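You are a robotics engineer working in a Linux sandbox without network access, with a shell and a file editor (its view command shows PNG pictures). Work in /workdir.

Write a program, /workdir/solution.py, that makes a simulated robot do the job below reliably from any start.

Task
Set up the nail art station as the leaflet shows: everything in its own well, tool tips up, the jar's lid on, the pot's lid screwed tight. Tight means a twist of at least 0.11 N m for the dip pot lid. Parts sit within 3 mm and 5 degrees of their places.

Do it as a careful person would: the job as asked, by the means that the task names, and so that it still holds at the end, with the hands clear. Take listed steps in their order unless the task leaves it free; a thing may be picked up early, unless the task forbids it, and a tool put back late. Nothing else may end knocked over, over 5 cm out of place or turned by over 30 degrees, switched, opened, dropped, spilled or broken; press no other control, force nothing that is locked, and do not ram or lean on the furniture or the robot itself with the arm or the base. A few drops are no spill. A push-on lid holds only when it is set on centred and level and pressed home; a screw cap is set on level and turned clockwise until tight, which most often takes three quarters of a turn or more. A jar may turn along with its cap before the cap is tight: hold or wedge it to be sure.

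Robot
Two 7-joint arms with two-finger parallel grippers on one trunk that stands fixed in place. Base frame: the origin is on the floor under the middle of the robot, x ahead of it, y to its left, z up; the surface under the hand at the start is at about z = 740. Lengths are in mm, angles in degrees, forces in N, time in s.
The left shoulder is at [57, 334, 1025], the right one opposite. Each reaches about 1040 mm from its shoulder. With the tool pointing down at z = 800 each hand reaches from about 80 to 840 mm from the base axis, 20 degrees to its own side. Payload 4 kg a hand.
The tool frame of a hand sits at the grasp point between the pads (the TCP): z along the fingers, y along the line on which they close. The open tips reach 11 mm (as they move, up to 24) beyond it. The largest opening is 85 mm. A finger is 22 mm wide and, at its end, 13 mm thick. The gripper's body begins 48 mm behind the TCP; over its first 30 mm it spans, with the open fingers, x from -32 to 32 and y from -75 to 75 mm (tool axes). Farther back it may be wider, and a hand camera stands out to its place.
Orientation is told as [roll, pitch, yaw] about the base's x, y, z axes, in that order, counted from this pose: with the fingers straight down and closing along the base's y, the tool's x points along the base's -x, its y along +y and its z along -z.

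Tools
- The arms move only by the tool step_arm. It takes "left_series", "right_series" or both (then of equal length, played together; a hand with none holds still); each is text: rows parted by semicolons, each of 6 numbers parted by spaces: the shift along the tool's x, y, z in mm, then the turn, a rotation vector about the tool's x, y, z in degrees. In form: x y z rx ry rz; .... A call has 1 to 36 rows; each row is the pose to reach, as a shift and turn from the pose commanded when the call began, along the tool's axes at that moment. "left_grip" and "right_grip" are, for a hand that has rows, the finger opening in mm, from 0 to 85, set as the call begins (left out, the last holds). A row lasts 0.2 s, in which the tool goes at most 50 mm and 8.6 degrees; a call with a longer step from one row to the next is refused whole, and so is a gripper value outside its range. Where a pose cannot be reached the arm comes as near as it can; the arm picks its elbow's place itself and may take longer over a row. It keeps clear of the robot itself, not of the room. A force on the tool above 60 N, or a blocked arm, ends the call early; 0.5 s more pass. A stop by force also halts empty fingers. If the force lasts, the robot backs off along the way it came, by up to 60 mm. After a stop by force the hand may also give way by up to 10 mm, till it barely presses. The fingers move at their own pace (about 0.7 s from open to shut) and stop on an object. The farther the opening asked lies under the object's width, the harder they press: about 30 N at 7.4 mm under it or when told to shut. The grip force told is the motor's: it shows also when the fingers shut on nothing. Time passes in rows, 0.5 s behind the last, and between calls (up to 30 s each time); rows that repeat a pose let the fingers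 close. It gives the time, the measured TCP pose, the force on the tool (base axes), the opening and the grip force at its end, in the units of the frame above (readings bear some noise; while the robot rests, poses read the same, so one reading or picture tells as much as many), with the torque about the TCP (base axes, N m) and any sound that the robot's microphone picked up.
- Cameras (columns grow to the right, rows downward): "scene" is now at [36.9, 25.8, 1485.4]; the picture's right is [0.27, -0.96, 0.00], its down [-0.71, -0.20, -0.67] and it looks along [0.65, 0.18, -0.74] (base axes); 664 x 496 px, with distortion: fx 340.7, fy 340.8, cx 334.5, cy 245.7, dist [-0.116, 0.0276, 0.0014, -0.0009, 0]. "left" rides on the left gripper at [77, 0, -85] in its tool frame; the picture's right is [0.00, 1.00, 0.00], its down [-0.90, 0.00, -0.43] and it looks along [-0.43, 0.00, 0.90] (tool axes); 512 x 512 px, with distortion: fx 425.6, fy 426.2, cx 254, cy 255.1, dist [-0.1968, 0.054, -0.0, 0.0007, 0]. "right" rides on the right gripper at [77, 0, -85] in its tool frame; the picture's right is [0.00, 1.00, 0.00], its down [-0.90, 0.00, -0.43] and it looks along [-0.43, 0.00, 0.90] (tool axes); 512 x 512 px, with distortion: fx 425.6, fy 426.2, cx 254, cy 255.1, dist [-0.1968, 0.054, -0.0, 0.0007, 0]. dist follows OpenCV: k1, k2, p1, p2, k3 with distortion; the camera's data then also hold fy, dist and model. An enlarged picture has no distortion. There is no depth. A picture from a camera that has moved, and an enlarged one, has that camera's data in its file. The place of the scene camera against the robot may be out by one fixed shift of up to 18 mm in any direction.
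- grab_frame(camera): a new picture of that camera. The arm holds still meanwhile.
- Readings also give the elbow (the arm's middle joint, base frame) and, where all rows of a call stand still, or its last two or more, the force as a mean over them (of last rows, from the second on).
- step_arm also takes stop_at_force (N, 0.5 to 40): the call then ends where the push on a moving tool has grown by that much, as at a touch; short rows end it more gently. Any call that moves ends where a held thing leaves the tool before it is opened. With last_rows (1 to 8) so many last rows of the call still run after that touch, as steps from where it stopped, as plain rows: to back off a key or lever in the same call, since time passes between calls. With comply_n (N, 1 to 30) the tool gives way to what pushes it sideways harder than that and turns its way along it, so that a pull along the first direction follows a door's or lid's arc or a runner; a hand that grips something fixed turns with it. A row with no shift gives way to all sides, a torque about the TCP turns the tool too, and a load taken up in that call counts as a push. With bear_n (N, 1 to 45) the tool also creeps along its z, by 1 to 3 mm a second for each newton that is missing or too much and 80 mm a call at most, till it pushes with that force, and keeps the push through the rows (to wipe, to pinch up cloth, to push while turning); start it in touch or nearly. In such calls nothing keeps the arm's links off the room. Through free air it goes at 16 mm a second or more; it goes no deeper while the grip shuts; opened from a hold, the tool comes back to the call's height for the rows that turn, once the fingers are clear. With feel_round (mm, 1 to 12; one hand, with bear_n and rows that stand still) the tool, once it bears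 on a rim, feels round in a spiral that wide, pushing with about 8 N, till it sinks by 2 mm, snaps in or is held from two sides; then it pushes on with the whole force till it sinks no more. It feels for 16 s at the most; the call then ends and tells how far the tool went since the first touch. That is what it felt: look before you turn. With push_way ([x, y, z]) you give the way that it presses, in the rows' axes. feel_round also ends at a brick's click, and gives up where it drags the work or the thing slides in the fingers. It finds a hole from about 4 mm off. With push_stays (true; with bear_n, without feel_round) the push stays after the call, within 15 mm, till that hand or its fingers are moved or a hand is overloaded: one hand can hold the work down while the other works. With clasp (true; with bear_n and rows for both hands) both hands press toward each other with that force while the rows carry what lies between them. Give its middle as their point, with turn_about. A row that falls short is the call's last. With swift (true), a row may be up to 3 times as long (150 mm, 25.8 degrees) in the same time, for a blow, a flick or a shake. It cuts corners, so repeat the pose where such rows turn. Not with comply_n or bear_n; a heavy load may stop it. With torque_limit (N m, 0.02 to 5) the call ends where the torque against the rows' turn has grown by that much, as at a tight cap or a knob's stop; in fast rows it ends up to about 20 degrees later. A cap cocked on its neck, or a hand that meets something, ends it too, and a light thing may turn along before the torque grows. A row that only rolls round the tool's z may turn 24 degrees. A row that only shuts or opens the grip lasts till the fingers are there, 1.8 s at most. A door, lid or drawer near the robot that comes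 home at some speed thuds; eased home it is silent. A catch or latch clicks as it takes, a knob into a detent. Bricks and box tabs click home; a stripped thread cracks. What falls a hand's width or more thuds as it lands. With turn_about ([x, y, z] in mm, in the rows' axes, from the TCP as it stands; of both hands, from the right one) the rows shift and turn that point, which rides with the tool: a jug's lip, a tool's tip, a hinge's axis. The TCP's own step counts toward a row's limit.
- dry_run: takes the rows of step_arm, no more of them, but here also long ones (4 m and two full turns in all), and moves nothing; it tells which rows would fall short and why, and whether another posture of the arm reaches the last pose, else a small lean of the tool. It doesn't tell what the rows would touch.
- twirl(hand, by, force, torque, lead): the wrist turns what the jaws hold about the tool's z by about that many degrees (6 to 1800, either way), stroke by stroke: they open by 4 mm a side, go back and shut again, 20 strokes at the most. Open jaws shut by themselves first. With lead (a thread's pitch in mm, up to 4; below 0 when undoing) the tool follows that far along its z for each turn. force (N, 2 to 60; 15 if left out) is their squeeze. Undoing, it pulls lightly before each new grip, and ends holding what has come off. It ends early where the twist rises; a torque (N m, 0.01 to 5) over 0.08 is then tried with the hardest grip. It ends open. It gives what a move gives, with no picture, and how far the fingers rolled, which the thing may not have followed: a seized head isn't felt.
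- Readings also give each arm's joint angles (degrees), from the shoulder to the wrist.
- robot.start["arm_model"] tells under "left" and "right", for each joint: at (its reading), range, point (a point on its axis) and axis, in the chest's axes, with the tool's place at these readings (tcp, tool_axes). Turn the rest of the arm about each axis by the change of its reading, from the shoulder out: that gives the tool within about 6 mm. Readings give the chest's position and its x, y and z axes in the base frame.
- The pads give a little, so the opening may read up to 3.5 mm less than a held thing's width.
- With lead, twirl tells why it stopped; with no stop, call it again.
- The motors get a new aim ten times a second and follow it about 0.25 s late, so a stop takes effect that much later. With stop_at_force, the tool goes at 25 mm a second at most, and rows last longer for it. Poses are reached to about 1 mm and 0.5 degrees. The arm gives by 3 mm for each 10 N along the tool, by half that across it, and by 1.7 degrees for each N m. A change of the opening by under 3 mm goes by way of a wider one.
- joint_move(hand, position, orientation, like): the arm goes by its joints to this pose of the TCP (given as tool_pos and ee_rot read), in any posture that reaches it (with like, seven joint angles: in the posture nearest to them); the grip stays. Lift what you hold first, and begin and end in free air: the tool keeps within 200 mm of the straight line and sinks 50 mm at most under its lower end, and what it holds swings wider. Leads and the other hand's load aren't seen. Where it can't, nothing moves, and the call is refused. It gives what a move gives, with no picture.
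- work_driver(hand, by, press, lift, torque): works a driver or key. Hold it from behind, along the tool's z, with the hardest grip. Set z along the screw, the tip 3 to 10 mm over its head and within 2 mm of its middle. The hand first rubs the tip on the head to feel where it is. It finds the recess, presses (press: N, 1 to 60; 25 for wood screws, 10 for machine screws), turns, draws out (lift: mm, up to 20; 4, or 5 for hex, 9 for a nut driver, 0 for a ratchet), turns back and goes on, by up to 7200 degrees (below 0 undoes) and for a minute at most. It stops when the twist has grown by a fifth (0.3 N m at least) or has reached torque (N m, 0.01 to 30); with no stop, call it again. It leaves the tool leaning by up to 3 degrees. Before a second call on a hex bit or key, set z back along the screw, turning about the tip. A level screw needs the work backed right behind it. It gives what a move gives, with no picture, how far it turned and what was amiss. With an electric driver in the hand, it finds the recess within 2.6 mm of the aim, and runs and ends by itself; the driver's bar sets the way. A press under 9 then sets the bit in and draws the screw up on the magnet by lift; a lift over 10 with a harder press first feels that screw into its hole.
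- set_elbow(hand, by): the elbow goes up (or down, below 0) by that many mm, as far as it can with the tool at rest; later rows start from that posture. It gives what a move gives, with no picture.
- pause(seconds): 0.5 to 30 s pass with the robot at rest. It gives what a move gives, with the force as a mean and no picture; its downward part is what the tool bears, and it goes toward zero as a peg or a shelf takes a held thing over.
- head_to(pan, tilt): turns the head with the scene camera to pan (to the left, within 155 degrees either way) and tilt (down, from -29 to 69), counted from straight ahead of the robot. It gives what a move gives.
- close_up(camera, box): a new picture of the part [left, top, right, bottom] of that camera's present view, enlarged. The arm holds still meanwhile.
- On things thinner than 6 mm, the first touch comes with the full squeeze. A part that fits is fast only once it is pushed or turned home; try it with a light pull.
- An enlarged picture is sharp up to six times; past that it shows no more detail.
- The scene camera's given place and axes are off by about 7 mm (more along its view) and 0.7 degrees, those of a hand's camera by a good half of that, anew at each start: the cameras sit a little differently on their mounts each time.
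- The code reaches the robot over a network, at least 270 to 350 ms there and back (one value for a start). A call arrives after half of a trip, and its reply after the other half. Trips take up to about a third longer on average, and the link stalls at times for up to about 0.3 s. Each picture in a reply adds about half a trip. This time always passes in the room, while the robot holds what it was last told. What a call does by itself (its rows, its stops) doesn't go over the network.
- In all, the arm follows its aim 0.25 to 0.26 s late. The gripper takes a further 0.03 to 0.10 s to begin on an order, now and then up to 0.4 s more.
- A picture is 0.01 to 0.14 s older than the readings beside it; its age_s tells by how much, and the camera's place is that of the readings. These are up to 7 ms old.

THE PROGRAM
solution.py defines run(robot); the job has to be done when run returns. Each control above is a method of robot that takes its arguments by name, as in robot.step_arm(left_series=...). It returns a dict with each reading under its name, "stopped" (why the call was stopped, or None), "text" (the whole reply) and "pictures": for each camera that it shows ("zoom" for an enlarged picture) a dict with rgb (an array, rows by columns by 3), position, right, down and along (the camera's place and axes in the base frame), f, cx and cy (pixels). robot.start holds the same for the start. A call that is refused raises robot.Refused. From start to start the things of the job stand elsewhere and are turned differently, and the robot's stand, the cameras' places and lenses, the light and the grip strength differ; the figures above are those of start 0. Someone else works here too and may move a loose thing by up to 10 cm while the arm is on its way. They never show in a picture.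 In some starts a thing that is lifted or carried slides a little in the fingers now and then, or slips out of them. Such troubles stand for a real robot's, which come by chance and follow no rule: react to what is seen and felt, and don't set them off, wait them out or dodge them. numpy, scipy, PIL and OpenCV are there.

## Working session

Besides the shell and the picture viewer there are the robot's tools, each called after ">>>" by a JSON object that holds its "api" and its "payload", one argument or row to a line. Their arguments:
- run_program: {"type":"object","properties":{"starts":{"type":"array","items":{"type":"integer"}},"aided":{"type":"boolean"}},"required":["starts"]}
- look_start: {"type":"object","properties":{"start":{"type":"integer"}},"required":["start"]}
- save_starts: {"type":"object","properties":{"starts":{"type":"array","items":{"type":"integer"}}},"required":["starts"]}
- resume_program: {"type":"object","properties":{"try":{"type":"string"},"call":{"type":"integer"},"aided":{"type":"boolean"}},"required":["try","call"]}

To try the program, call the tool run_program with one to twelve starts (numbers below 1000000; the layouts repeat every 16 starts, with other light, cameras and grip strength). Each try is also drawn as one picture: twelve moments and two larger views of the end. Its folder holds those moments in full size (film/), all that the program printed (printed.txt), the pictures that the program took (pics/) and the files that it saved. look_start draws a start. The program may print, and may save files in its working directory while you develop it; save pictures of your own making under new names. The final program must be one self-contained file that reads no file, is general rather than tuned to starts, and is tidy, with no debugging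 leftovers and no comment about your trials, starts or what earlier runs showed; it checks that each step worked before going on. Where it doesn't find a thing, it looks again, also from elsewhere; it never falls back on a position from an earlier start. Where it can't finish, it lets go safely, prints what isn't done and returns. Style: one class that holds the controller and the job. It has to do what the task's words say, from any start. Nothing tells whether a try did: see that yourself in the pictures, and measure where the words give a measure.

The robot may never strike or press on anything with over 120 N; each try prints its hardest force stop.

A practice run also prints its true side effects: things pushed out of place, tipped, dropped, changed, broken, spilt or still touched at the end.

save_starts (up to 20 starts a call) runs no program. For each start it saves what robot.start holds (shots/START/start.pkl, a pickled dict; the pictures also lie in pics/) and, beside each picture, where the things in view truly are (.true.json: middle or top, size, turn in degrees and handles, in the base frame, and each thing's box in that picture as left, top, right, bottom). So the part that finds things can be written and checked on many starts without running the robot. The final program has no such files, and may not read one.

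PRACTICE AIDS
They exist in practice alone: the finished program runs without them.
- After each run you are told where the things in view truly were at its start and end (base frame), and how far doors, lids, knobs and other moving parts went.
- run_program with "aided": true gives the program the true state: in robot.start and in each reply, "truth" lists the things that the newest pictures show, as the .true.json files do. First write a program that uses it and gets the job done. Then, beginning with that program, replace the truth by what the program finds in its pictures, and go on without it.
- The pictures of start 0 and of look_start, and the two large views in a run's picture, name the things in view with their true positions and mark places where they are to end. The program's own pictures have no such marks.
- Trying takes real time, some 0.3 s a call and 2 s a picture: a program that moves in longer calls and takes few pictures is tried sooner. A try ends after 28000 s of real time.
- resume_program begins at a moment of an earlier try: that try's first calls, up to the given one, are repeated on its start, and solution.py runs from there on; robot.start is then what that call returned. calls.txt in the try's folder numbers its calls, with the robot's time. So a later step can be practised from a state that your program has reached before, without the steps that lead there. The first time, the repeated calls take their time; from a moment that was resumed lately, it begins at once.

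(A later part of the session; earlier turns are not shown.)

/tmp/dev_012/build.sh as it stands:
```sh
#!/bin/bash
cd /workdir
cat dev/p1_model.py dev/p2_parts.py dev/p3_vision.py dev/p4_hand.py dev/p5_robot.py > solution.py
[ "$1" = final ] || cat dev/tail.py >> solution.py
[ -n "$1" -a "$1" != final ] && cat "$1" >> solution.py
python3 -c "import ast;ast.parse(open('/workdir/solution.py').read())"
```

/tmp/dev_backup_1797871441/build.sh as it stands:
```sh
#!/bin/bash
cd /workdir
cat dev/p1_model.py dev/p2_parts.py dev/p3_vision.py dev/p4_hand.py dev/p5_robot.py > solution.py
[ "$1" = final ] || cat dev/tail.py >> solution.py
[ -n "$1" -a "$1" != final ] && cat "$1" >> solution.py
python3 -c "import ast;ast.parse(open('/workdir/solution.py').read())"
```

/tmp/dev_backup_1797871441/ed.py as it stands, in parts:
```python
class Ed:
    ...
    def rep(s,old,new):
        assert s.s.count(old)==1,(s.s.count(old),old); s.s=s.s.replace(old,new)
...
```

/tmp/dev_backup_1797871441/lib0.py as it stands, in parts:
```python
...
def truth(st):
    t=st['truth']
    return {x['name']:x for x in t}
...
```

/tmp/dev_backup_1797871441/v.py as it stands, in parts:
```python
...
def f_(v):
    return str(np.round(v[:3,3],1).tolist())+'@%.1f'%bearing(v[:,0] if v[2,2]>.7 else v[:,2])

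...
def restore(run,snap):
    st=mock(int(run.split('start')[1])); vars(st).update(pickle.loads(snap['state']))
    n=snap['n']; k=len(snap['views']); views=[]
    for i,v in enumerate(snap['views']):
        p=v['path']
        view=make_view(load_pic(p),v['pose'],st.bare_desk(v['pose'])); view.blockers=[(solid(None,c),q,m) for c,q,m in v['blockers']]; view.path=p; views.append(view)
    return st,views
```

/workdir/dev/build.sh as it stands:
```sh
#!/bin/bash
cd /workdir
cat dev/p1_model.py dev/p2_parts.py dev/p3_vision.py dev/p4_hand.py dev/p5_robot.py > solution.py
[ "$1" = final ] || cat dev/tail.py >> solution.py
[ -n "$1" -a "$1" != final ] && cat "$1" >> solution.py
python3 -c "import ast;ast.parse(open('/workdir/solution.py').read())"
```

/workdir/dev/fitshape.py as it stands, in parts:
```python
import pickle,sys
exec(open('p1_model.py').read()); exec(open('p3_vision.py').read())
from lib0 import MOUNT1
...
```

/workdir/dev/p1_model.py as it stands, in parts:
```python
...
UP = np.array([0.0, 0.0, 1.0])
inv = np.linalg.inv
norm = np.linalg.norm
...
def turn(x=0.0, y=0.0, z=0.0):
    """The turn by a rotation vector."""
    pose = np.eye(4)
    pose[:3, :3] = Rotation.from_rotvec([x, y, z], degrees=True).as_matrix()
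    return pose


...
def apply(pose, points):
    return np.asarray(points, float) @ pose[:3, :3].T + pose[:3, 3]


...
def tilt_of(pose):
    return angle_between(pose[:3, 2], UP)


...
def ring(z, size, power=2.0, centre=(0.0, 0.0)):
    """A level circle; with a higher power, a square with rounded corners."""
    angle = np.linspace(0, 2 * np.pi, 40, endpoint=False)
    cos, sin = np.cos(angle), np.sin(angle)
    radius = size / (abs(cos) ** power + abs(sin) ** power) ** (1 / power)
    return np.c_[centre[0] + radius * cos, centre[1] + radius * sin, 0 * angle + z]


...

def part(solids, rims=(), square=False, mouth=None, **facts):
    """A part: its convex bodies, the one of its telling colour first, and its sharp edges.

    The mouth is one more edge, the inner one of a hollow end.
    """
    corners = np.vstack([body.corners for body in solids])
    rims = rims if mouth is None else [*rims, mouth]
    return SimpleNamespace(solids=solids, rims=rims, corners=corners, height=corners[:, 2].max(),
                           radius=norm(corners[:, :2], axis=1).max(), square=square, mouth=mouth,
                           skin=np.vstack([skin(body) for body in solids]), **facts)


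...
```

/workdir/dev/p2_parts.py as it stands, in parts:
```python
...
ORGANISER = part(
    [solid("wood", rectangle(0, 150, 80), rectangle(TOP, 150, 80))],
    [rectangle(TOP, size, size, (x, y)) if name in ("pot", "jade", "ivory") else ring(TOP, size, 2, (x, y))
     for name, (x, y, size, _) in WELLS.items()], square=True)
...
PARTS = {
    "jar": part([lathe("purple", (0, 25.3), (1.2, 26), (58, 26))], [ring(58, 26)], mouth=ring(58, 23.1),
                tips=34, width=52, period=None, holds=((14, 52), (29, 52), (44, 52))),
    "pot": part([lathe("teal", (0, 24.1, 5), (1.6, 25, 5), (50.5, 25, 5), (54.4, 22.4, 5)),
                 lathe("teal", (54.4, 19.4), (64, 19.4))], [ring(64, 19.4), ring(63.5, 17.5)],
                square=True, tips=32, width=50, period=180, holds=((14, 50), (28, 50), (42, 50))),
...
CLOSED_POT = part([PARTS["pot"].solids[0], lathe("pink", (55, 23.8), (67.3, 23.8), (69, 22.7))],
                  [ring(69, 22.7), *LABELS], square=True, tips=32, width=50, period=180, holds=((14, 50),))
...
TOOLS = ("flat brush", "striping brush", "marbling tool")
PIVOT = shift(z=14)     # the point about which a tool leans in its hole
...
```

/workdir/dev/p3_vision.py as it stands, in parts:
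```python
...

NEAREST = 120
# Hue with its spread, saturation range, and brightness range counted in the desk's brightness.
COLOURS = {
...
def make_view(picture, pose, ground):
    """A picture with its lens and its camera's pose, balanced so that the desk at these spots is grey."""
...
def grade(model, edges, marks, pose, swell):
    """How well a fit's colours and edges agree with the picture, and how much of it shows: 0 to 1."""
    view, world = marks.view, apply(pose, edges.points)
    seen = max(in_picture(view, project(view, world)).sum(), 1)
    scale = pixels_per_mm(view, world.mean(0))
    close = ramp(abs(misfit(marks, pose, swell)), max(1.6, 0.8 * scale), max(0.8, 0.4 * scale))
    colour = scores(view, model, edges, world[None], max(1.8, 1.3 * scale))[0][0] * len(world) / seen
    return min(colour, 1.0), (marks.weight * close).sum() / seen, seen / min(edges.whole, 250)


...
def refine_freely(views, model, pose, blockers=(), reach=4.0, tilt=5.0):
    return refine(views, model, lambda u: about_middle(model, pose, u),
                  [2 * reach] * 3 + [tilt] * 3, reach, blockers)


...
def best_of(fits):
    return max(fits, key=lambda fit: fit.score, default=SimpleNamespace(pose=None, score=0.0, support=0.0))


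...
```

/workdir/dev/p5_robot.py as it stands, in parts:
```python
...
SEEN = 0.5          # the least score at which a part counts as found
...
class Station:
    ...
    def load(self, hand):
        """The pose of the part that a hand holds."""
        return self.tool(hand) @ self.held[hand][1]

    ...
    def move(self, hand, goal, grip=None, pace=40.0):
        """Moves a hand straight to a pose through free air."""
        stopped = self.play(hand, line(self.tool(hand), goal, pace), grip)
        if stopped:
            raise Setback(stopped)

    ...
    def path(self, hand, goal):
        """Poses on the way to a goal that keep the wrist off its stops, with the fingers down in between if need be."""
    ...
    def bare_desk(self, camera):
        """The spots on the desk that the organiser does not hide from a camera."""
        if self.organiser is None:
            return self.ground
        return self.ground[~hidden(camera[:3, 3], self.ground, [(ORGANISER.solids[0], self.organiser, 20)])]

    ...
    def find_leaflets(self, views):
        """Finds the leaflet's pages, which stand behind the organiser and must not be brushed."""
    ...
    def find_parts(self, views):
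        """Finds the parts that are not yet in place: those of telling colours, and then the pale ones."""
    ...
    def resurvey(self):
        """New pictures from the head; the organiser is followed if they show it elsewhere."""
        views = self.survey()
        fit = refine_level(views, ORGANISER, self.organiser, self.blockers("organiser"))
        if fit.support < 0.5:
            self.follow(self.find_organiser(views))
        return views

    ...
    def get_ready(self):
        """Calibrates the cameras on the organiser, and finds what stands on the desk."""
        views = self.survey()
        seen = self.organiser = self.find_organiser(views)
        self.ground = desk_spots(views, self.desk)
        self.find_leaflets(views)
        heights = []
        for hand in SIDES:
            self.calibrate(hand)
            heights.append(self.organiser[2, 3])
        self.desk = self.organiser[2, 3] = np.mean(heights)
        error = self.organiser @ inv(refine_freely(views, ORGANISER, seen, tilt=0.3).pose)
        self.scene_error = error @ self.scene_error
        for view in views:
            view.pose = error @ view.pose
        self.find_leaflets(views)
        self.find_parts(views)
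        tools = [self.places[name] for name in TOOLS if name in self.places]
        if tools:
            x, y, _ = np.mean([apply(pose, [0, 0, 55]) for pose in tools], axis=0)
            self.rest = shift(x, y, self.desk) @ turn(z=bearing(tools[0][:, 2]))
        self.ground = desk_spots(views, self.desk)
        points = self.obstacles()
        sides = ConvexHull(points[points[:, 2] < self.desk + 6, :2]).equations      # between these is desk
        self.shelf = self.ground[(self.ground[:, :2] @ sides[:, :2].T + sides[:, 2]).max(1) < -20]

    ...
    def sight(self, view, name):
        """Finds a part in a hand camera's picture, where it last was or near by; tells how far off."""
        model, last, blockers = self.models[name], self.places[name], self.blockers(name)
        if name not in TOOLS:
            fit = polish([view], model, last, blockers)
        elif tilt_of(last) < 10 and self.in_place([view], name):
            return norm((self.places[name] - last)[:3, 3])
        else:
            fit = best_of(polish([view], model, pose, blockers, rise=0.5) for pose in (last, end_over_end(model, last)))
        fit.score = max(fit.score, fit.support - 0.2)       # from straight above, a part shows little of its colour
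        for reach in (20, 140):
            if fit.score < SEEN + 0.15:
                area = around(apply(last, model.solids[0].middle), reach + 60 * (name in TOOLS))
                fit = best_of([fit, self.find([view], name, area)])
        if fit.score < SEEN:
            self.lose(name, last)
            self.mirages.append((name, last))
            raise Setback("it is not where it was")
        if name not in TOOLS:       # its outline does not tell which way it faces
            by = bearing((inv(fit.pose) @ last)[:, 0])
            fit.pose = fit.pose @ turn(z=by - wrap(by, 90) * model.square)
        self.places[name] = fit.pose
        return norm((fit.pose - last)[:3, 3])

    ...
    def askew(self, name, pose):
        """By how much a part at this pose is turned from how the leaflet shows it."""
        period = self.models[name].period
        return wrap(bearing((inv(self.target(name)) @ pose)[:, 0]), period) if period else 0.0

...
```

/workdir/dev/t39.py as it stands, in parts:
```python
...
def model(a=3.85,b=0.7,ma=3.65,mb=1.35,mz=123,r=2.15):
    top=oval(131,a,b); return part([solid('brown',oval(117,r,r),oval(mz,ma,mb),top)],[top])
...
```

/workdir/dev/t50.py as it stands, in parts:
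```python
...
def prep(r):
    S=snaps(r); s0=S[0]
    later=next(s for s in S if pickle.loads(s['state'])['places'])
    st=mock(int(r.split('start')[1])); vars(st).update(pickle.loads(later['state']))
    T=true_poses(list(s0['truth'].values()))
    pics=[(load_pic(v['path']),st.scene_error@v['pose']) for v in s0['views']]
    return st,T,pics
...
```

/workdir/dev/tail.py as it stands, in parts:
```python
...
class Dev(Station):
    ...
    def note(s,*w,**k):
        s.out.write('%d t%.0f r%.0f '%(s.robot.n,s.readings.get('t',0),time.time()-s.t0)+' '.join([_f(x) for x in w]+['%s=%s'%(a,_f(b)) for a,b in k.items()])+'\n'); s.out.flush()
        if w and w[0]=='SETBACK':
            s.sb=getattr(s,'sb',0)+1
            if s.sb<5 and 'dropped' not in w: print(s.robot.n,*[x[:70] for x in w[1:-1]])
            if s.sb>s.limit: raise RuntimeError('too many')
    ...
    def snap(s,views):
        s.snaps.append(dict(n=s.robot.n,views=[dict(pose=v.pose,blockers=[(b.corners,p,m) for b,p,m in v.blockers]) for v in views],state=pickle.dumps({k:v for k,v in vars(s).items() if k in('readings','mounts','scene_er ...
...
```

View /tmp/a.png

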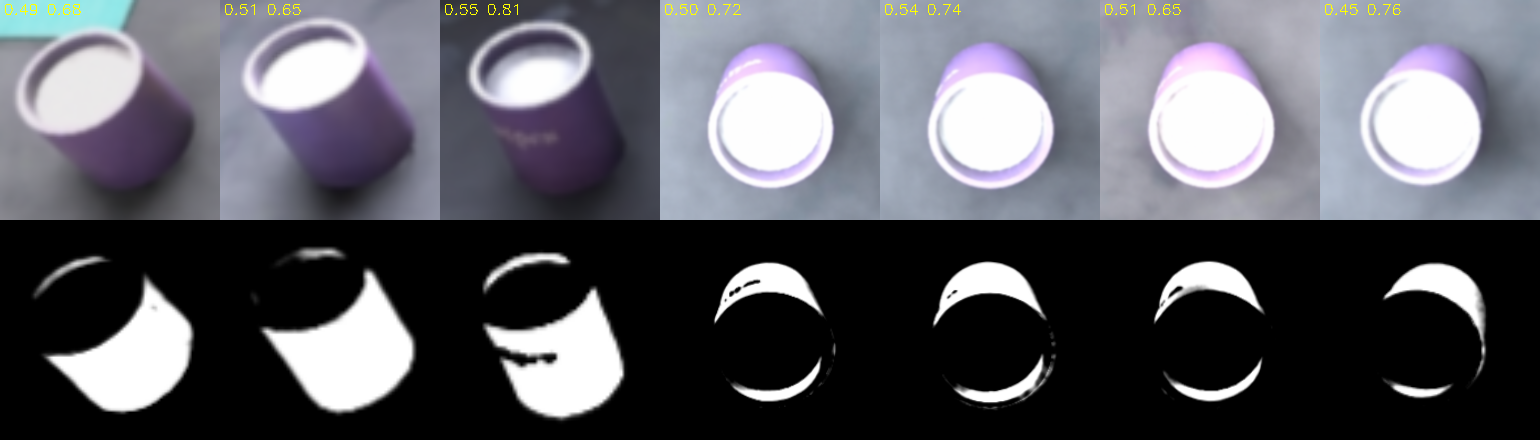

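```bash
cd /workdir/dev; python3 - <<'E'
from ed import Ed
with Ed('p1_model.py') as e:
    e.rep('''def part(solids, rims=(), square=False, mouth=None, **facts):
    """A part: its convex bodies, the one of its telling colour first, and its sharp edges.

    The mouth is one more edge, the inner one of a hollow end.
    """''','''def part(solids, rims=(), square=False, mouth=None, tinted=1.0, **facts):
    """A part: its convex bodies, the one of its telling colour first, and its sharp edges.

    The mouth is one more edge, the inner one of a hollow end; tinted is the share of its outline that has its colour.
    """''')
    e.rep('''square=square, mouth=mouth,
''','''square=square, mouth=mouth, tinted=tinted,
''')
with Ed('p2_parts.py') as e:
    e.rep('''mouth=ring(58, 23.1),
                tips=34,''','''mouth=ring(58, 23.1),
                tinted=0.7, tips=34,''')
with Ed('p3_vision.py') as e:
    e.rep('NEAREST = 120\n','')
    e.rep('NEAREST','120')
    e.rep('return min(colour, 1.0), (marks','return min(colour / model.tinted, 1.0), (marks')
with Ed('p5_robot.py') as e:
    e.rep('''        error = self.organiser @ inv(refine_freely(views, ORGANISER, seen, tilt=0.3).pose)
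        self.scene_error = error @ self.scene_error
        for view in views:
            view.pose = error @ view.pose
        self.find_leaflets(views)
''','''        self.scene_error = self.organiser @ inv(refine_freely(views, ORGANISER, seen, tilt=0.3).pose) @ self.scene_error
        views = self.resurvey()
        self.find_leaflets(views)
''')
    e.rep('''                fit = best_of([fit, self.find([view], name, area)])
        if fit.score < SEEN:
''','''                found = self.find([view], name, area)
                doubt = 0.15 * (fit.score > SEEN and found.score > 0 and norm((found.pose - last)[:3, 3]) > 20)
                fit = found if found.score > fit.score + doubt else fit        # it is most often where it was
        if fit.score < SEEN:
''')
E
cat > t52.py <<'E'
exec(open('t50.py').read().split("def one")[0])
def one(r):
    st,T,pics=prep(r); st.rest=None; st.places={}; st.seated=set()
    vs=[make_view(p,q,st.bare_desk(q)) for p,q in pics]
    wrong={}; right={}
    old=globals()['best_of']; cur=[None]
    def spy(fits):
        fits=list(fits)
        for f in fits:
            n=cur[0]; b=PARTS[n].solids[0].middle
            if f.pose is not None and norm(apply(f.pose,b)-apply(T[n],b))>25: wrong[n]=max(wrong.get(n,0),round(float(f.score),2))
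        return old(fits)
    globals()['best_of']=spy
    find=st.find
    def f2(v,n,*a):
        cur[0]=n; f=find(v,n,*a); right[n]=round(float(f.score),2); return f
    st.find=f2
    st.find_parts(vs); globals()['best_of']=old
    bad=[(n,round(float(norm((st.places[n]-T[n])[:3,3])),1) if n in st.places else None) for n in PARTS if n not in st.places or norm((st.places[n]-T[n])[:3,3])>5]
    st.find_leaflets(vs)
    return right,wrong,bad,len(st.leaflets),[f_(p) for p in st.leaflets]
if __name__=='__main__':
    runs=[os.path.basename(d) for k in sys.argv[1:] for d in sorted(glob.glob(f'/workdir/runs/{k}*')) if 'is set up' in open(d+'/printed.txt').read()]
    with Pool(2) as p: R=dict(zip(runs,p.map(one,runs)))
    for n in PARTS:
        print('%15s'%n,'right',sorted((R[r][0][n],int(r.split('start')[1])) for r in R)[:3],'wrong',sorted((R[r][1].get(n,0),int(r.split('start')[1])) for r in R)[-3:])
    print([(r,R[r][2]) for r in R if R[r][2]]); print([(r[9:],R[r][3]) for r in R])
E
export OMP_NUM_THREADS=1 OPENBLAS_NUM_THREADS=1; time python3 t52.py 024 036
```

```text
multiprocessing.pool.RemoteTraceback: 
"""
Traceback (most recent call last):
  File "/workdir/dev/t52.py", line 18, in one
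    st.find_parts(vs); globals()['best_of']=old
    ~~~~~~~~~~~~~^^^^
  File "/workdir/dev/p5_robot.py", line 307, in find_parts
    fits = {name: self.find(views, name) for name in group if name not in self.seated}
                  ~~~~~~~~~^^^^^^^^^^^^^
  File "/workdir/dev/t52.py", line 16, in f2
    cur[0]=n; f=find(v,n,*a); right[n]=round(float(f.score),2); return f
                ~~~~^^^^^^^^
  File "/workdir/dev/p5_robot.py", line 293, in find
    fits = find_upright(views, model, area, self.desk, blockers)
  File "/workdir/dev/p3_vision.py", line 406, in find_upright
    return [refine_level(views, model, pose, blockers)
            ~~~~~~~~~~~~^^^^^^^^^^^^^^^^^^^^^^^^^^^^^^
  File "/workdir/dev/p3_vision.py", line 269, in refine_level
    return refine(views, model, lambda u: about_middle(model, pose, [*u[:3], 0, 0, u[3]]),
  File "/workdir/dev/p3_vision.py", line 243, in refine
    colour, support, share = np.transpose([grade(model, edges, some, pose, np.clip(unknowns[-1], -0.8, 0.8))
                                           ~~~~~^^^^^^^^^^^^^^^^^^^^^^^^^^^^^^^^^^^^^^^^^^^^^^^^^^^^^^^^^^^^
  File "/workdir/dev/p3_vision.py", line 257, in grade
    return min(colour / model.tinted, 1.0), (marks.weight * close).sum() / seen, seen / min(edges.whole, 250)
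                        ^^^^^^^^^^^^
AttributeError: 'types.SimpleNamespace' object has no attribute 'tinted'
"""

The above exception was the direct cause of the following exception:

Traceback (most recent call last):
  File "/workdir/dev/t52.py", line 24, in <module>
    with Pool(2) as p: R=dict(zip(runs,p.map(one,runs)))
                                       ~~~~~^^^^^^^^^^
AttributeError: 'types.SimpleNamespace' object has no attribute 'tinted'

real	0m6.323s
user	0m6.179s
sys	0m2.210s
```

```bash
cd /workdir/dev; python3 - <<'E'
s=open('v.py').read()
s=s.replace("vars(st).update(pickle.loads(snap['state']))\n","vars(st).update(pickle.loads(snap['state'])); fresh(st)\n")
s+='''
def fresh(st):
    st.models=dict(PARTS)
    if 'pot lid' in st.seated: st.models['pot']=CLOSED_POT
'''
open('v.py','w').write(s)
s=open('t50.py').read()
s=s.replace("vars(st).update(pickle.loads(later['state']))","vars(st).update(pickle.loads(later['state'])); fresh(st)")
open('t50.py','w').write(s)
E
export OMP_NUM_THREADS=1 OPENBLAS_NUM_THREADS=1; time python3 t52.py 024 036
```

```text
            jar right [(0.59, 193), (0.66, 194), (0.69, 589)] wrong [(0.35, 206), (0.35, 496), (0.37, 197)]
            pot right [(0.52, 432), (0.64, 195), (0.64, 512)] wrong [(0.47, 197), (0.48, 598), (0.49, 206)]
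        jar lid right [(0.66, 193), (0.7, 194), (0.7, 200)] wrong [(0.66, 206), (0.67, 416), (0.68, 432)]
        pot lid right [(0.77, 420), (0.77, 512), (0.79, 192)] wrong [(0.47, 420), (0.49, 598), (0.51, 432)]
         saucer right [(0.69, 432), (0.73, 416), (0.76, 438)] wrong [(0.63, 192), (0.63, 206), (0.63, 512)]
          cocoa right [(0.67, 432), (0.75, 589), (0.76, 199)] wrong [(0.56, 409), (0.59, 489), (0.6, 496)]
           jade right [(0.81, 206), (0.81, 432), (0.82, 202)] wrong [(0.33, 489), (0.34, 496), (0.36, 204)]
          ivory right [(0.61, 196), (0.61, 420), (0.77, 432)] wrong [(0.56, 589), (0.57, 195), (0.66, 199)]
          amber right [(0.74, 195), (0.74, 598), (0.75, 199)] wrong [(0.16, 199), (0.16, 409), (0.21, 194)]
     flat brush right [(0.57, 420), (0.58, 416), (0.58, 598)] wrong [(0.51, 496), (0.52, 512), (0.56, 204)]
 striping brush right [(0.53, 196), (0.55, 432), (0.59, 416)] wrong [(0.48, 199), (0.51, 194), (0.52, 196)]
  marbling tool right [(0.59, 432), (0.66, 598), (0.67, 202)] wrong [(0.49, 194), (0.5, 199), (0.52, 195)]
[('024_start196', [('striping brush', 31.7)]), ('024_start204', [('marbling tool', 6.0)]), ('036_start432', [('flat brush', 5.2)]), ('036_start555', [('flat brush', 5.3)])]
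[('192', 2), ('193', 1), ('194', 1), ('195', 3), ('196', 1), ('197', 2), ('198', 2), ('200', 2), ('202', 1), ('204', 2), ('206', 2), ('199', 1), ('409', 1), ('416', 2), ('420', 1), ('432', 1), ('438', 1), ('489', 1), ('496', 2), ('512', 2), ('555', 2), ('589', 2), ('598', 2)]
real	7m9.045s
user	12m11.942s
sys	1m6.267s
```

```bash
cd /workdir/dev; cat exp4.py; cat > exp5.py <<'E'


class Lean(Dev):
    limit=10
    def release(s,hand):
        name=s.held[hand][0]; done=s.__dict__.setdefault('leant',set())
        if name in TOOLS and name not in done and tilt_of(s.load(hand))<3:
            done.add(name); a=np.random.default_rng(int(s.readings['t']*10)).uniform(0,6.283)
            s.move(hand,s.load(hand)@PIVOT@turn(4.2*np.cos(a),4.2*np.sin(a),0)@inv(PIVOT)@inv(s.held[hand][1]))
            s.note('forced lean',name,s.readings[hand+'_contact_force'])
        super().release(hand)
    def true_up(s,name):
        s.note('TRUE UP',name,tilt_of(s.places[name]),s.askew(name,s.places[name])); super().true_up(name)
    def check(s,hand,name):
        super().check(hand,name)
        if name in TOOLS: s.note('lean',name,tilt_of(s.places[name]),'true',s.robot.truth.get(name,{}).get('tilt'))
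Dev_=Dev; Dev=Lean
E
./build.sh dev/exp5.py
```

```text
class Spun(Dev):
    once=True
    def hand_over(s,giver):
        t=super().hand_over(giver); n,i,w=s.held[t]
        if n=='flat brush' and s.once:
            rng=np.random.default_rng(int(abs(s.organiser[0,3])*1000)); by=rng.choice([-1,1])*rng.choice([6,6,15,40,85])
            s.note('spun',by); s.held[t]=n,i@turn(z=by),w; s.once=False
        return t
def run(robot):
    d=Spun(robot)
    try: d.run()
    except Exception: print(traceback.format_exc()[-400:])
    d.out.close(); pickle.dump(d.snaps,open('snaps.pkl','wb'))
```

>>> {"api": "run_program", "payload": {
  "starts": [199,470,561,484,446,488,582,491],
  "aided": true
}}

```text
start 199: the program ran to its end; ended at 950 s after 423 calls; force stops 0; side effects: none; picture: runs/037_start199/film.png
truly, at the start (base frame, mm): desk organiser middle [439.0, 12.0, 757.0], turned -92.0 degrees; amber polish bottle middle [450.0, -282.0, 778.0], turned 170.0 degrees; ivory polish bottle middle [453.0, -194.0, 778.0], turned 138.0 degrees; jade polish bottle middle [335.0, -182.0, 778.0], turned 85.0 degrees; cocoa polish bottle middle [649.0, -160.0, 778.0], turned 26.0 degrees; mixing saucer middle [597.0, -16.0, 749.0], turned -110.0 degrees; dip pot middle [628.0, 311.0, 772.0], turned 13.0 degrees; wipes jar middle [585.0, 438.0, 769.0], turned 137.0 degrees; wipes jar lid middle [330.0, 241.0, 755.0], turned -110.0 degrees; marbling tool middle [494.0, 270.0, 758.0], turned -64.0 degrees; striping brush middle [514.0, 236.0, 758.0], turned -64.0 degrees; flat brush middle [475.0, 306.0, 758.0], turned -64.0 degrees; dip pot lid middle [350.0, -257.0, 747.0], turned -97.0 degrees; brush rest middle [483.0, 265.0, 749.0],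 turned -64.0 degrees; teal mailer right inner wall middle [443.0, 505.0, 741.0], turned to -0.0 degrees (shut 90.0, open 0.0); teal mailer right wall top middle [443.0, 535.0, 741.0], turned to -0.0 degrees (shut 90.0, open 0.0)
truly, at the end (base frame, mm): desk organiser middle [439.0, 12.0, 757.0], turned -93.0 degrees; amber polish bottle middle [402.0, 132.0, 794.0], turned -163.0 degrees; ivory polish bottle middle [401.0, 78.0, 794.0], turned 179.0 degrees; jade polish bottle middle [398.0, 26.0, 794.0], turned 178.0 degrees; cocoa polish bottle middle [396.0, -26.0, 794.0], turned 67.0 degrees; mixing saucer middle [395.0, -93.0, 776.0], turned -93.0 degrees; dip pot middle [484.0, 120.0, 784.0], turned -92.0 degrees; wipes jar middle [481.0, 43.0, 783.0], turned 105.0 degrees; wipes jar lid middle [481.0, 43.0, 820.0], turned -113.0 degrees; marbling tool middle [482.0, -30.0, 813.0], turned -93.0 degrees; striping brush middle [481.0, -70.0, 816.0], turned -108.0 degrees; flat brush middle [479.0, -110.0, 811.0], turned -94.0 degrees; dip pot lid middle [484.0, 120.0, 814.0], turned 127.0 degrees; wrist rest middle [383.0, -520.0, 757.0], turned -92.0 degrees; pleated filter middle [498.0, -580.0, 750.0], turned -85.0 degrees; teal mailer right outer wall middle [443.0, 565.0, 741.0], turned to -0.0 degrees (shut 90.0, open 0.0)
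truly, parts that move: teal mailer right inner wall turns from 90 (shut) to 0 (open) degrees: -0 at the start, -0 to -0 on the way, -0 at the end; teal mailer right wall top turns from 90 (shut) to 0 (open) degrees: -0 at the start, -0 to -0 on the way, -0 at the end; teal mailer right outer wall turns from 90 (shut) to 0 (open) degrees: -0 at the start, -0 to -0 on the way, -0 at the end; teal mailer right back ear turns from 90 (shut) to 0 (open) degrees: 0 at the start, 0 to 0 on the way, 0 at the end; teal mailer right lid wing turns from 90 (shut) to 0 (open) degrees: 0 at the start, 0 to 0 on the way, 0 at the end
The station is set up.

start 470: the program ran to its end; ended at 838 s after 355 calls; force stops 0; side effects: none; picture: runs/037_start470/film.png
truly, at the start (base frame, mm): desk organiser middle [498.0, 90.0, 757.0], turned -90.0 degrees; amber polish bottle middle [373.0, 14.0, 778.0], turned 39.0 degrees; ivory polish bottle middle [668.0, -253.0, 778.0], turned -107.0 degrees; jade polish bottle middle [659.0, -21.0, 778.0], turned -57.0 degrees; cocoa polish bottle middle [714.0, 40.0, 778.0], turned -97.0 degrees; mixing saucer middle [678.0, -145.0, 749.0], turned -104.0 degrees; dip pot middle [709.0, 231.0, 772.0], turned -23.0 degrees; wipes jar middle [676.0, 404.0, 769.0], turned 134.0 degrees; wipes jar lid middle [672.0, 119.0, 755.0], turned 22.0 degrees; marbling tool middle [503.0, 392.0, 758.0], turned -99.0 degrees; striping brush middle [500.0, 352.0, 758.0], turned -99.0 degrees; flat brush middle [508.0, 431.0, 758.0], turned -99.0 degrees; dip pot lid middle [509.0, -211.0, 747.0], turned 158.0 degrees; brush rest middle [492.0, 394.0, 749.0], turned -99.0 degrees; teal mailer right inner wall middle [493.0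, 554.0, 741.0], turned to -0.0 degrees (shut 90.0, open 0.0); teal mailer right wall top middle [493.0, 585.0, 741.0], turned to -0.0 degrees (shut 90.0, open 0.0)
truly, at the end (base frame, mm): desk organiser middle [498.0, 90.0, 757.0], turned -90.0 degrees; amber polish bottle middle [458.0, 208.0, 794.0], turned 39.0 degrees; ivory polish bottle middle [457.0, 155.0, 794.0], turned 0.0 degrees; jade polish bottle middle [456.0, 102.0, 794.0], turned 0.0 degrees; cocoa polish bottle middle [456.0, 51.0, 794.0], turned -83.0 degrees; mixing saucer middle [459.0, -18.0, 776.0], turned -90.0 degrees; dip pot middle [538.0, 199.0, 784.0], turned -91.0 degrees; wipes jar middle [539.0, 121.0, 783.0], turned 102.0 degrees; wipes jar lid middle [539.0, 121.0, 820.0], turned 20.0 degrees; marbling tool middle [543.0, 50.0, 813.0], turned -91.0 degrees; striping brush middle [543.0, 10.0, 816.0], turned -107.0 degrees; flat brush middle [543.0, -30.0, 811.0], turned -90.0 degrees; dip pot lid middle [538.0, 199.0, 814.0], turned 8.0 degrees; wrist rest middle [433.0, -470.0, 757.0], turned -92.0 degrees; teal mailer right inner wall middle [493.0, 554.0, 741.0], turned to -0.0 degrees (shut 90.0, open 0.0); teal mailer right wall top middle [493.0, 585.0, 741.0], turned to -0.0 degrees (shut 90.0, open 0.0)
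truly, parts that move: teal mailer right inner wall turns from 90 (shut) to 0 (open) degrees: -0 at the start, -0 to -0 on the way, -0 at the end; teal mailer right wall top turns from 90 (shut) to 0 (open) degrees: -0 at the start, -0 to -0 on the way, -0 at the end; teal mailer right outer wall turns from 90 (shut) to 0 (open) degrees: -0 at the start, -0 to -0 on the way, -0 at the end; teal mailer right lid wing turns from 90 (shut) to 0 (open) degrees: 0 at the start, 0 to 0 on the way, 0 at the end
The station is set up.

start 561: the program ran to its end; ended at 844 s after 369 calls; force stops 0; side effects: none; picture: runs/037_start561/film.png
truly, at the start (base frame, mm): desk organiser middle [459.0, 51.0, 757.0], turned -85.0 degrees; amber polish bottle middle [448.0, -176.0, 778.0], turned -53.0 degrees; ivory polish bottle middle [623.0, -73.0, 778.0], turned 147.0 degrees; jade polish bottle middle [334.0, -141.0, 778.0], turned -125.0 degrees; cocoa polish bottle middle [631.0, -165.0, 778.0], turned 76.0 degrees; mixing saucer middle [582.0, -281.0, 749.0], turned 25.0 degrees; dip pot middle [626.0, 231.0, 772.0], turned 42.0 degrees; wipes jar middle [347.0, 449.0, 769.0], turned -177.0 degrees; wipes jar lid middle [559.0, 383.0, 755.0], turned 81.0 degrees; marbling tool middle [442.0, 321.0, 758.0], turned -74.0 degrees; striping brush middle [456.0, 283.0, 758.0], turned -74.0 degrees; flat brush middle [429.0, 359.0, 758.0], turned -74.0 degrees; dip pot lid middle [378.0, -253.0, 747.0], turned 118.0 degrees; brush rest middle [430.0, 318.0, 749.0], turned -74.0 degrees; pleated filter middle [498.0, -465.0, 750.0], turned -94.0 degrees; teal mailer right inner wall middle [443.0, 505.0, 741.0], turned to -0.0 degrees (shut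 90.0, open 0.0)
truly, at the end (base frame, mm): desk organiser middle [459.0, 51.0, 757.0], turned -85.0 degrees; amber polish bottle middle [407.0, 165.0, 794.0], turned -33.0 degrees; ivory polish bottle middle [411.0, 112.0, 794.0], turned -174.0 degrees; jade polish bottle middle [417.0, 60.0, 794.0], turned -84.0 degrees; cocoa polish bottle middle [421.0, 8.0, 794.0], turned 126.0 degrees; mixing saucer middle [429.0, -59.0, 776.0], turned -85.0 degrees; dip pot middle [490.0, 165.0, 784.0], turned -84.0 degrees; wipes jar middle [496.0, 87.0, 783.0], turned 158.0 degrees; wipes jar lid middle [495.0, 87.0, 820.0], turned 75.0 degrees; marbling tool middle [507.0, 16.0, 813.0], turned -85.0 degrees; striping brush middle [511.0, -24.0, 816.0], turned -108.0 degrees; flat brush middle [514.0, -64.0, 811.0], turned -86.0 degrees; dip pot lid middle [490.0, 165.0, 814.0], turned -41.0 degrees; teal mailer right outer wall middle [443.0, 565.0, 741.0], turned to -0.0 degrees (shut 90.0, open 0.0); wrist rest middle [383.0, -520.0, 757.0], turned -92.0 degrees; pleated filter middle [498.0, -580.0, 750.0], turned -85.0 degrees
truly, parts that move: teal mailer right inner wall turns from 90 (shut) to 0 (open) degrees: -0 at the start, -0 to -0 on the way, -0 at the end; teal mailer right outer wall turns from 90 (shut) to 0 (open) degrees: -0 at the start, -0 to -0 on the way, -0 at the end; teal mailer right wall top turns from 90 (shut) to 0 (open) degrees: -0 at the start, -0 to -0 on the way, -0 at the end; teal mailer right front ear turns from 90 (shut) to 0 (open) degrees: -0 at the start, -0 to -0 on the way, -0 at the end
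133 saucer it slipped out of the fingers
The station is set up.

start 484: the program ran to its end; ended at 1134 s after 485 calls; force stops 0; side effects: none; picture: runs/037_start484/film.png
truly, at the start (base frame, mm): desk organiser middle [443.0, 171.0, 757.0], turned -91.0 degrees; amber polish bottle middle [534.0, -34.0, 778.0], turned -23.0 degrees; ivory polish bottle middle [591.0, 233.0, 778.0], turned -29.0 degrees; jade polish bottle middle [490.0, -189.0, 778.0], turned 67.0 degrees; cocoa polish bottle middle [361.0, -179.0, 778.0], turned 176.0 degrees; mixing saucer middle [574.0, -146.0, 749.0], turned 36.0 degrees; dip pot middle [547.0, 513.0, 772.0], turned 9.0 degrees; wipes jar middle [698.0, 423.0, 769.0], turned 165.0 degrees; wipes jar lid middle [591.0, 45.0, 755.0], turned 27.0 degrees; marbling tool middle [505.0, 407.0, 758.0], turned -73.0 degrees; striping brush middle [520.0, 369.0, 758.0], turned -73.0 degrees; flat brush middle [492.0, 444.0, 758.0], turned -73.0 degrees; dip pot lid middle [611.0, 165.0, 747.0], turned 162.0 degrees; teal mailer right inner wall middle [443.0, 605.0, 741.0], turned to -0.0 degrees (shut 90.0, open 0.0); teal mailer right wall top middle [443.0, 635.0, 741.0], turned to -0.0 degrees (shut 90.0, open 0.0); teal mailer right outer wall middle [443.0, 665.0, 741.0], turned to -0.0 degrees (shut 90.0, open 0.0)
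truly, at the end (base frame, mm): desk organiser middle [443.0, 171.0, 757.0], turned -91.0 degrees; amber polish bottle middle [404.0, 290.0, 794.0], turned -23.0 degrees; ivory polish bottle middle [403.0, 236.0, 794.0], turned -91.0 degrees; jade polish bottle middle [402.0, 185.0, 794.0], turned 87.0 degrees; cocoa polish bottle middle [400.0, 132.0, 794.0], turned -137.0 degrees; mixing saucer middle [400.0, 64.0, 776.0], turned -92.0 degrees; dip pot middle [485.0, 279.0, 784.0], turned -91.0 degrees; wipes jar middle [485.0, 202.0, 783.0], turned 154.0 degrees; wipes jar lid middle [485.0, 202.0, 820.0], turned 57.0 degrees; marbling tool middle [487.0, 130.0, 813.0], turned -92.0 degrees; striping brush middle [485.0, 89.0, 816.0], turned -112.0 degrees; flat brush middle [485.0, 50.0, 811.0], turned -91.0 degrees; dip pot lid middle [485.0, 279.0, 814.0], turned 12.0 degrees; dust collector case middle [433.0, -670.0, 780.0], turned -90.0 degrees; teal mailer right inner wall middle [443.0, 605.0, 741.0], turned to -0.0 degrees (shut 90.0, open 0.0); pleated filter middle [498.0, -480.0, 750.0], turned -85.0 degrees
truly, parts that move: teal mailer right inner wall turns from 90 (shut) to 0 (open) degrees: -0 at the start, -0 to -0 on the way, -0 at the end; teal mailer right wall top turns from 90 (shut) to 0 (open) degrees: -0 at the start, -0 to -0 on the way, -0 at the end; teal mailer right outer wall turns from 90 (shut) to 0 (open) degrees: -0 at the start, -0 to -0 on the way, -0 at the end; teal mailer right lid wing turns from 90 (shut) to 0 (open) degrees: 0 at the start, 0 to 0 on the way, 0 at the end
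63 pot it slipped out of the fingers
The station is set up.

start 446: the program ran to its end; ended at 1158 s after 509 calls; force stops 0; side effects: none; picture: runs/037_start446/film.png
truly, at the start (base frame, mm): desk organiser middle [598.0, 140.0, 757.0], turned -90.0 degrees; amber polish bottle middle [465.0, 42.0, 778.0], turned 136.0 degrees; ivory polish bottle middle [592.0, -138.0, 778.0], turned 167.0 degrees; jade polish bottle middle [600.0, -72.0, 778.0], turned -99.0 degrees; cocoa polish bottle middle [717.0, 119.0, 778.0], turned -94.0 degrees; mixing saucer middle [670.0, -68.0, 749.0], turned 28.0 degrees; dip pot middle [780.0, 201.0, 772.0], turned 153.0 degrees; wipes jar middle [673.0, 522.0, 769.0], turned 157.0 degrees; wipes jar lid middle [783.0, 329.0, 755.0], turned 115.0 degrees; marbling tool middle [546.0, 414.0, 758.0], turned -88.0 degrees; striping brush middle [551.0, 374.0, 758.0], turned -88.0 degrees; flat brush middle [544.0, 454.0, 758.0], turned -88.0 degrees; dip pot lid middle [672.0, -179.0, 747.0], turned 120.0 degrees; brush rest middle [534.0, 414.0, 749.0], turned -88.0 degrees; teal mailer right inner wall middle [593.0, 604.0, 741.0], turned to -0.0 degrees (shut 90.0, open 0.0); teal mailer right wall top middle [593.0, 635.0, 741.0], turned to -0.0 degrees (shut 90.0, open 0.0)
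truly, at the end (base frame, mm): desk organiser middle [598.0, 140.0, 757.0], turned -90.0 degrees; amber polish bottle middle [557.0, 257.0, 794.0], turned 92.0 degrees; ivory polish bottle middle [557.0, 204.0, 794.0], turned -90.0 degrees; jade polish bottle middle [557.0, 153.0, 794.0], turned 180.0 degrees; cocoa polish bottle middle [555.0, 99.0, 794.0], turned -135.0 degrees; mixing saucer middle [558.0, 32.0, 776.0], turned -90.0 degrees; dip pot middle [639.0, 250.0, 784.0], turned 90.0 degrees; wipes jar middle [639.0, 172.0, 783.0], turned 142.0 degrees; wipes jar lid middle [639.0, 171.0, 820.0], turned 127.0 degrees; marbling tool middle [643.0, 100.0, 813.0], turned -89.0 degrees; striping brush middle [642.0, 60.0, 816.0], turned 120.0 degrees; flat brush middle [643.0, 20.0, 811.0], turned -88.0 degrees; dip pot lid middle [639.0, 250.0, 814.0], turned -30.0 degrees; dust collector case middle [583.0, -670.0, 780.0], turned -90.0 degrees; teal mailer right front ear middle [515.0, 674.0, 741.0], turned to -0.0 degrees (shut 90.0, open 0.0); wrist rest middle [533.0, -420.0, 757.0], turned -92.0 degrees
truly, parts that move: teal mailer right inner wall turns from 90 (shut) to 0 (open) degrees: -0 at the start, -0 to -0 on the way, -0 at the end; teal mailer right wall top turns from 90 (shut) to 0 (open) degrees: -0 at the start, -0 to -0 on the way, -0 at the end; teal mailer right front ear turns from 90 (shut) to 0 (open) degrees: -0 at the start, -0 to -0 on the way, -0 at the end; teal mailer right back ear turns from 90 (shut) to 0 (open) degrees: 0 at the start, 0 to 0 on the way, 0 at the end
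62 pot it slipped out of the fingers
76 pot it was moved
410 striping brush it slipped out of the fingers
The station is set up.

start 488: the program ran to its end; ended at 904 s after 403 calls; force stops 0; side effects: none; picture: runs/037_start488/film.png
truly, at the start (base frame, mm): desk organiser middle [517.0, 100.0, 757.0], turned 0.0 degrees; amber polish bottle middle [383.0, -105.0, 778.0], turned 163.0 degrees; ivory polish bottle middle [567.0, -58.0, 778.0], turned 36.0 degrees; jade polish bottle middle [652.0, -161.0, 778.0], turned -123.0 degrees; cocoa polish bottle middle [505.0, -233.0, 778.0], turned 92.0 degrees; mixing saucer middle [486.0, -158.0, 749.0], turned 24.0 degrees; dip pot middle [682.0, 277.0, 772.0], turned 38.0 degrees; wipes jar middle [852.0, 305.0, 769.0], turned 9.0 degrees; wipes jar lid middle [582.0, 403.0, 755.0], turned 10.0 degrees; marbling tool middle [429.0, 305.0, 758.0], turned -85.0 degrees; striping brush middle [436.0, 266.0, 758.0], turned -85.0 degrees; flat brush middle [423.0, 345.0, 758.0], turned -85.0 degrees; dip pot lid middle [612.0, -258.0, 747.0], turned 119.0 degrees; brush rest middle [417.0, 304.0, 749.0], turned -85.0 degrees; teal mailer right inner wall middle [493.0, 504.0, 741.0], turned to -0.0 degrees (shut 90.0, open 0.0); teal mailer right wall top middle [493.0, 535.0, 741.0], turned to -0.0 degrees (shut 90.0, open 0.0)
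truly, at the end (base frame, mm): desk organiser middle [517.0, 100.0, 757.0], turned 0.0 degrees; amber polish bottle middle [399.0, 57.0, 794.0], turned 178.0 degrees; ivory polish bottle middle [452.0, 59.0, 794.0], turned -1.0 degrees; jade polish bottle middle [505.0, 59.0, 794.0], turned 179.0 degrees; cocoa polish bottle middle [556.0, 59.0, 794.0], turned 122.0 degrees; mixing saucer middle [624.0, 60.0, 776.0], turned 0.0 degrees; dip pot middle [406.0, 139.0, 784.0], turned 0.0 degrees; wipes jar middle [485.0, 139.0, 783.0], turned 114.0 degrees; wipes jar lid middle [485.0, 139.0, 820.0], turned -20.0 degrees; marbling tool middle [557.0, 146.0, 813.0], turned -19.0 degrees; striping brush middle [597.0, 145.0, 816.0], turned -15.0 degrees; flat brush middle [636.0, 145.0, 811.0], turned -1.0 degrees; dip pot lid middle [406.0, 139.0, 814.0], turned 29.0 degrees; wrist rest middle [433.0, -520.0, 757.0], turned -92.0 degrees; teal mailer right outer wall middle [493.0, 565.0, 741.0], turned to -0.0 degrees (shut 90.0, open 0.0); teal mailer right wall top middle [493.0, 535.0, 741.0], turned to -0.0 degrees (shut 90.0, open 0.0)
truly, parts that move: teal mailer right inner wall turns from 90 (shut) to 0 (open) degrees: -0 at the start, -0 to -0 on the way, -0 at the end; teal mailer right wall top turns from 90 (shut) to 0 (open) degrees: -0 at the start, -0 to -0 on the way, -0 at the end; teal mailer right outer wall turns from 90 (shut) to 0 (open) degrees: -0 at the start, -0 to -0 on the way, -0 at the end; teal mailer right front ear turns from 90 (shut) to 0 (open) degrees: -0 at the start, -0 to -0 on the way, -0 at the end; teal mailer right back ear turns from 90 (shut) to 0 (open) degrees: 0 at the start, 0 to 0 on the way, 0 at the end
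The station is set up.

start 582: the program ran to its end; ended at 936 s after 420 calls; force stops 0; side effects: none; picture: runs/037_start582/film.png
truly, at the start (base frame, mm): desk organiser middle [498.0, 90.0, 757.0], turned -90.0 degrees; amber polish bottle middle [373.0, 14.0, 778.0], turned 39.0 degrees; ivory polish bottle middle [668.0, -253.0, 778.0], turned -107.0 degrees; jade polish bottle middle [659.0, -21.0, 778.0], turned -57.0 degrees; cocoa polish bottle middle [714.0, 40.0, 778.0], turned -97.0 degrees; mixing saucer middle [678.0, -145.0, 749.0], turned -104.0 degrees; dip pot middle [709.0, 231.0, 772.0], turned -23.0 degrees; wipes jar middle [676.0, 404.0, 769.0], turned 134.0 degrees; wipes jar lid middle [672.0, 119.0, 755.0], turned 22.0 degrees; marbling tool middle [503.0, 392.0, 758.0], turned -99.0 degrees; striping brush middle [500.0, 352.0, 758.0], turned -99.0 degrees; flat brush middle [508.0, 431.0, 758.0], turned -99.0 degrees; dip pot lid middle [509.0, -211.0, 747.0], turned 158.0 degrees; brush rest middle [492.0, 394.0, 749.0], turned -99.0 degrees; teal mailer right inner wall middle [493.0, 554.0, 741.0], turned to -0.0 degrees (shut 90.0, open 0.0); teal mailer right wall top middle [493.0, 585.0, 741.0], turned to -0.0 degrees (shut 90.0, open 0.0)
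truly, at the end (base frame, mm): desk organiser middle [498.0, 90.0, 757.0], turned -90.0 degrees; amber polish bottle middle [456.0, 207.0, 794.0], turned 39.0 degrees; ivory polish bottle middle [456.0, 155.0, 794.0], turned -1.0 degrees; jade polish bottle middle [456.0, 102.0, 794.0], turned 0.0 degrees; cocoa polish bottle middle [455.0, 49.0, 794.0], turned -88.0 degrees; mixing saucer middle [458.0, -17.0, 776.0], turned -90.0 degrees; dip pot middle [539.0, 200.0, 784.0], turned -90.0 degrees; wipes jar middle [538.0, 123.0, 783.0], turned 102.0 degrees; wipes jar lid middle [538.0, 123.0, 820.0], turned 18.0 degrees; marbling tool middle [543.0, 50.0, 813.0], turned -89.0 degrees; striping brush middle [543.0, 10.0, 816.0], turned -109.0 degrees; flat brush middle [543.0, -30.0, 811.0], turned -92.0 degrees; dip pot lid middle [539.0, 200.0, 814.0], turned 25.0 degrees; wrist rest middle [433.0, -470.0, 757.0], turned -92.0 degrees; teal mailer right inner wall middle [493.0, 554.0, 741.0], turned to -0.0 degrees (shut 90.0, open 0.0); teal mailer right wall top middle [493.0, 585.0, 741.0], turned to -0.0 degrees (shut 90.0, open 0.0)
truly, parts that move: teal mailer right inner wall turns from 90 (shut) to 0 (open) degrees: -0 at the start, -0 to -0 on the way, -0 at the end; teal mailer right wall top turns from 90 (shut) to 0 (open) degrees: -0 at the start, -0 to -0 on the way, -0 at the end; teal mailer right outer wall turns from 90 (shut) to 0 (open) degrees: -0 at the start, -0 to -0 on the way, -0 at the end; teal mailer right lid wing turns from 90 (shut) to 0 (open) degrees: 0 at the start, 0 to 0 on the way, 0 at the end; teal mailer right back ear turns from 90 (shut) to 0 (open) degrees: 0 at the start, 0 to 0 on the way, 0 at the end
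38 jar it was moved
The station is set up.

start 491: the program ran to its end; ended at 1045 s after 457 calls; force stops 0; side effects: none; picture: runs/037_start491/film.png
truly, at the start (base frame, mm): desk organiser middle [488.0, -45.0, 757.0], turned -91.0 degrees; amber polish bottle middle [369.0, -193.0, 778.0], turned -173.0 degrees; ivory polish bottle middle [533.0, -431.0, 778.0], turned 168.0 degrees; jade polish bottle middle [421.0, -370.0, 778.0], turned 178.0 degrees; cocoa polish bottle middle [364.0, 15.0, 778.0], turned -90.0 degrees; mixing saucer middle [552.0, -309.0, 749.0], turned -48.0 degrees; dip pot middle [662.0, 151.0, 772.0], turned 51.0 degrees; wipes jar middle [616.0, 235.0, 769.0], turned 159.0 degrees; wipes jar lid middle [632.0, -204.0, 755.0], turned 127.0 degrees; marbling tool middle [473.0, 252.0, 758.0], turned -110.0 degrees; striping brush middle [462.0, 213.0, 758.0], turned -110.0 degrees; flat brush middle [485.0, 290.0, 758.0], turned -110.0 degrees; dip pot lid middle [464.0, -277.0, 747.0], turned 1.0 degrees; brush rest middle [462.0, 256.0, 749.0], turned -110.0 degrees; teal mailer right inner wall middle [493.0, 404.0, 741.0], turned to -0.0 degrees (shut 90.0, open 0.0); teal mailer right wall top middle [493.0, 435.0, 741.0], turned to -0.0 degrees (shut 90.0, open 0.0)
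truly, at the end (base frame, mm): desk organiser middle [488.0, -45.0, 757.0], turned -91.0 degrees; amber polish bottle middle [449.0, 74.0, 794.0], turned -143.0 degrees; ivory polish bottle middle [447.0, 21.0, 794.0], turned -92.0 degrees; jade polish bottle middle [447.0, -33.0, 794.0], turned -90.0 degrees; cocoa polish bottle middle [446.0, -84.0, 794.0], turned -91.0 degrees; mixing saucer middle [446.0, -151.0, 776.0], turned -91.0 degrees; dip pot middle [530.0, 63.0, 784.0], turned -91.0 degrees; wipes jar middle [529.0, -14.0, 783.0], turned 129.0 degrees; wipes jar lid middle [528.0, -14.0, 820.0], turned 157.0 degrees; marbling tool middle [532.0, -86.0, 813.0], turned -92.0 degrees; striping brush middle [531.0, -126.0, 816.0], turned -107.0 degrees; flat brush middle [530.0, -166.0, 811.0], turned -92.0 degrees; dip pot lid middle [530.0, 63.0, 814.0], turned 164.0 degrees; wrist rest middle [433.0, -620.0, 757.0], turned -92.0 degrees; teal mailer middle [493.0, 580.0, 741.0], turned -90.0 degrees; teal mailer front wall middle [414.0, 580.0, 741.0], turned to 0.0 degrees (shut 90.0, open 0.0)
truly, parts that move: teal mailer right inner wall turns from 90 (shut) to 0 (open) degrees: -0 at the start, -0 to -0 on the way, -0 at the end; teal mailer right wall top turns from 90 (shut) to 0 (open) degrees: -0 at the start, -0 to -0 on the way, -0 at the end; teal mailer front wall turns from 90 (shut) to 0 (open) degrees: 0 at the start, 0 to 0 on the way, 0 at the end; teal mailer right front ear turns from 90 (shut) to 0 (open) degrees: -0 at the start, -0 to -0 on the way, -0 at the end; teal mailer right outer wall turns from 90 (shut) to 0 (open) degrees: -0 at the start, -0 to -0 on the way, -0 at the end
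The station is set up.
```

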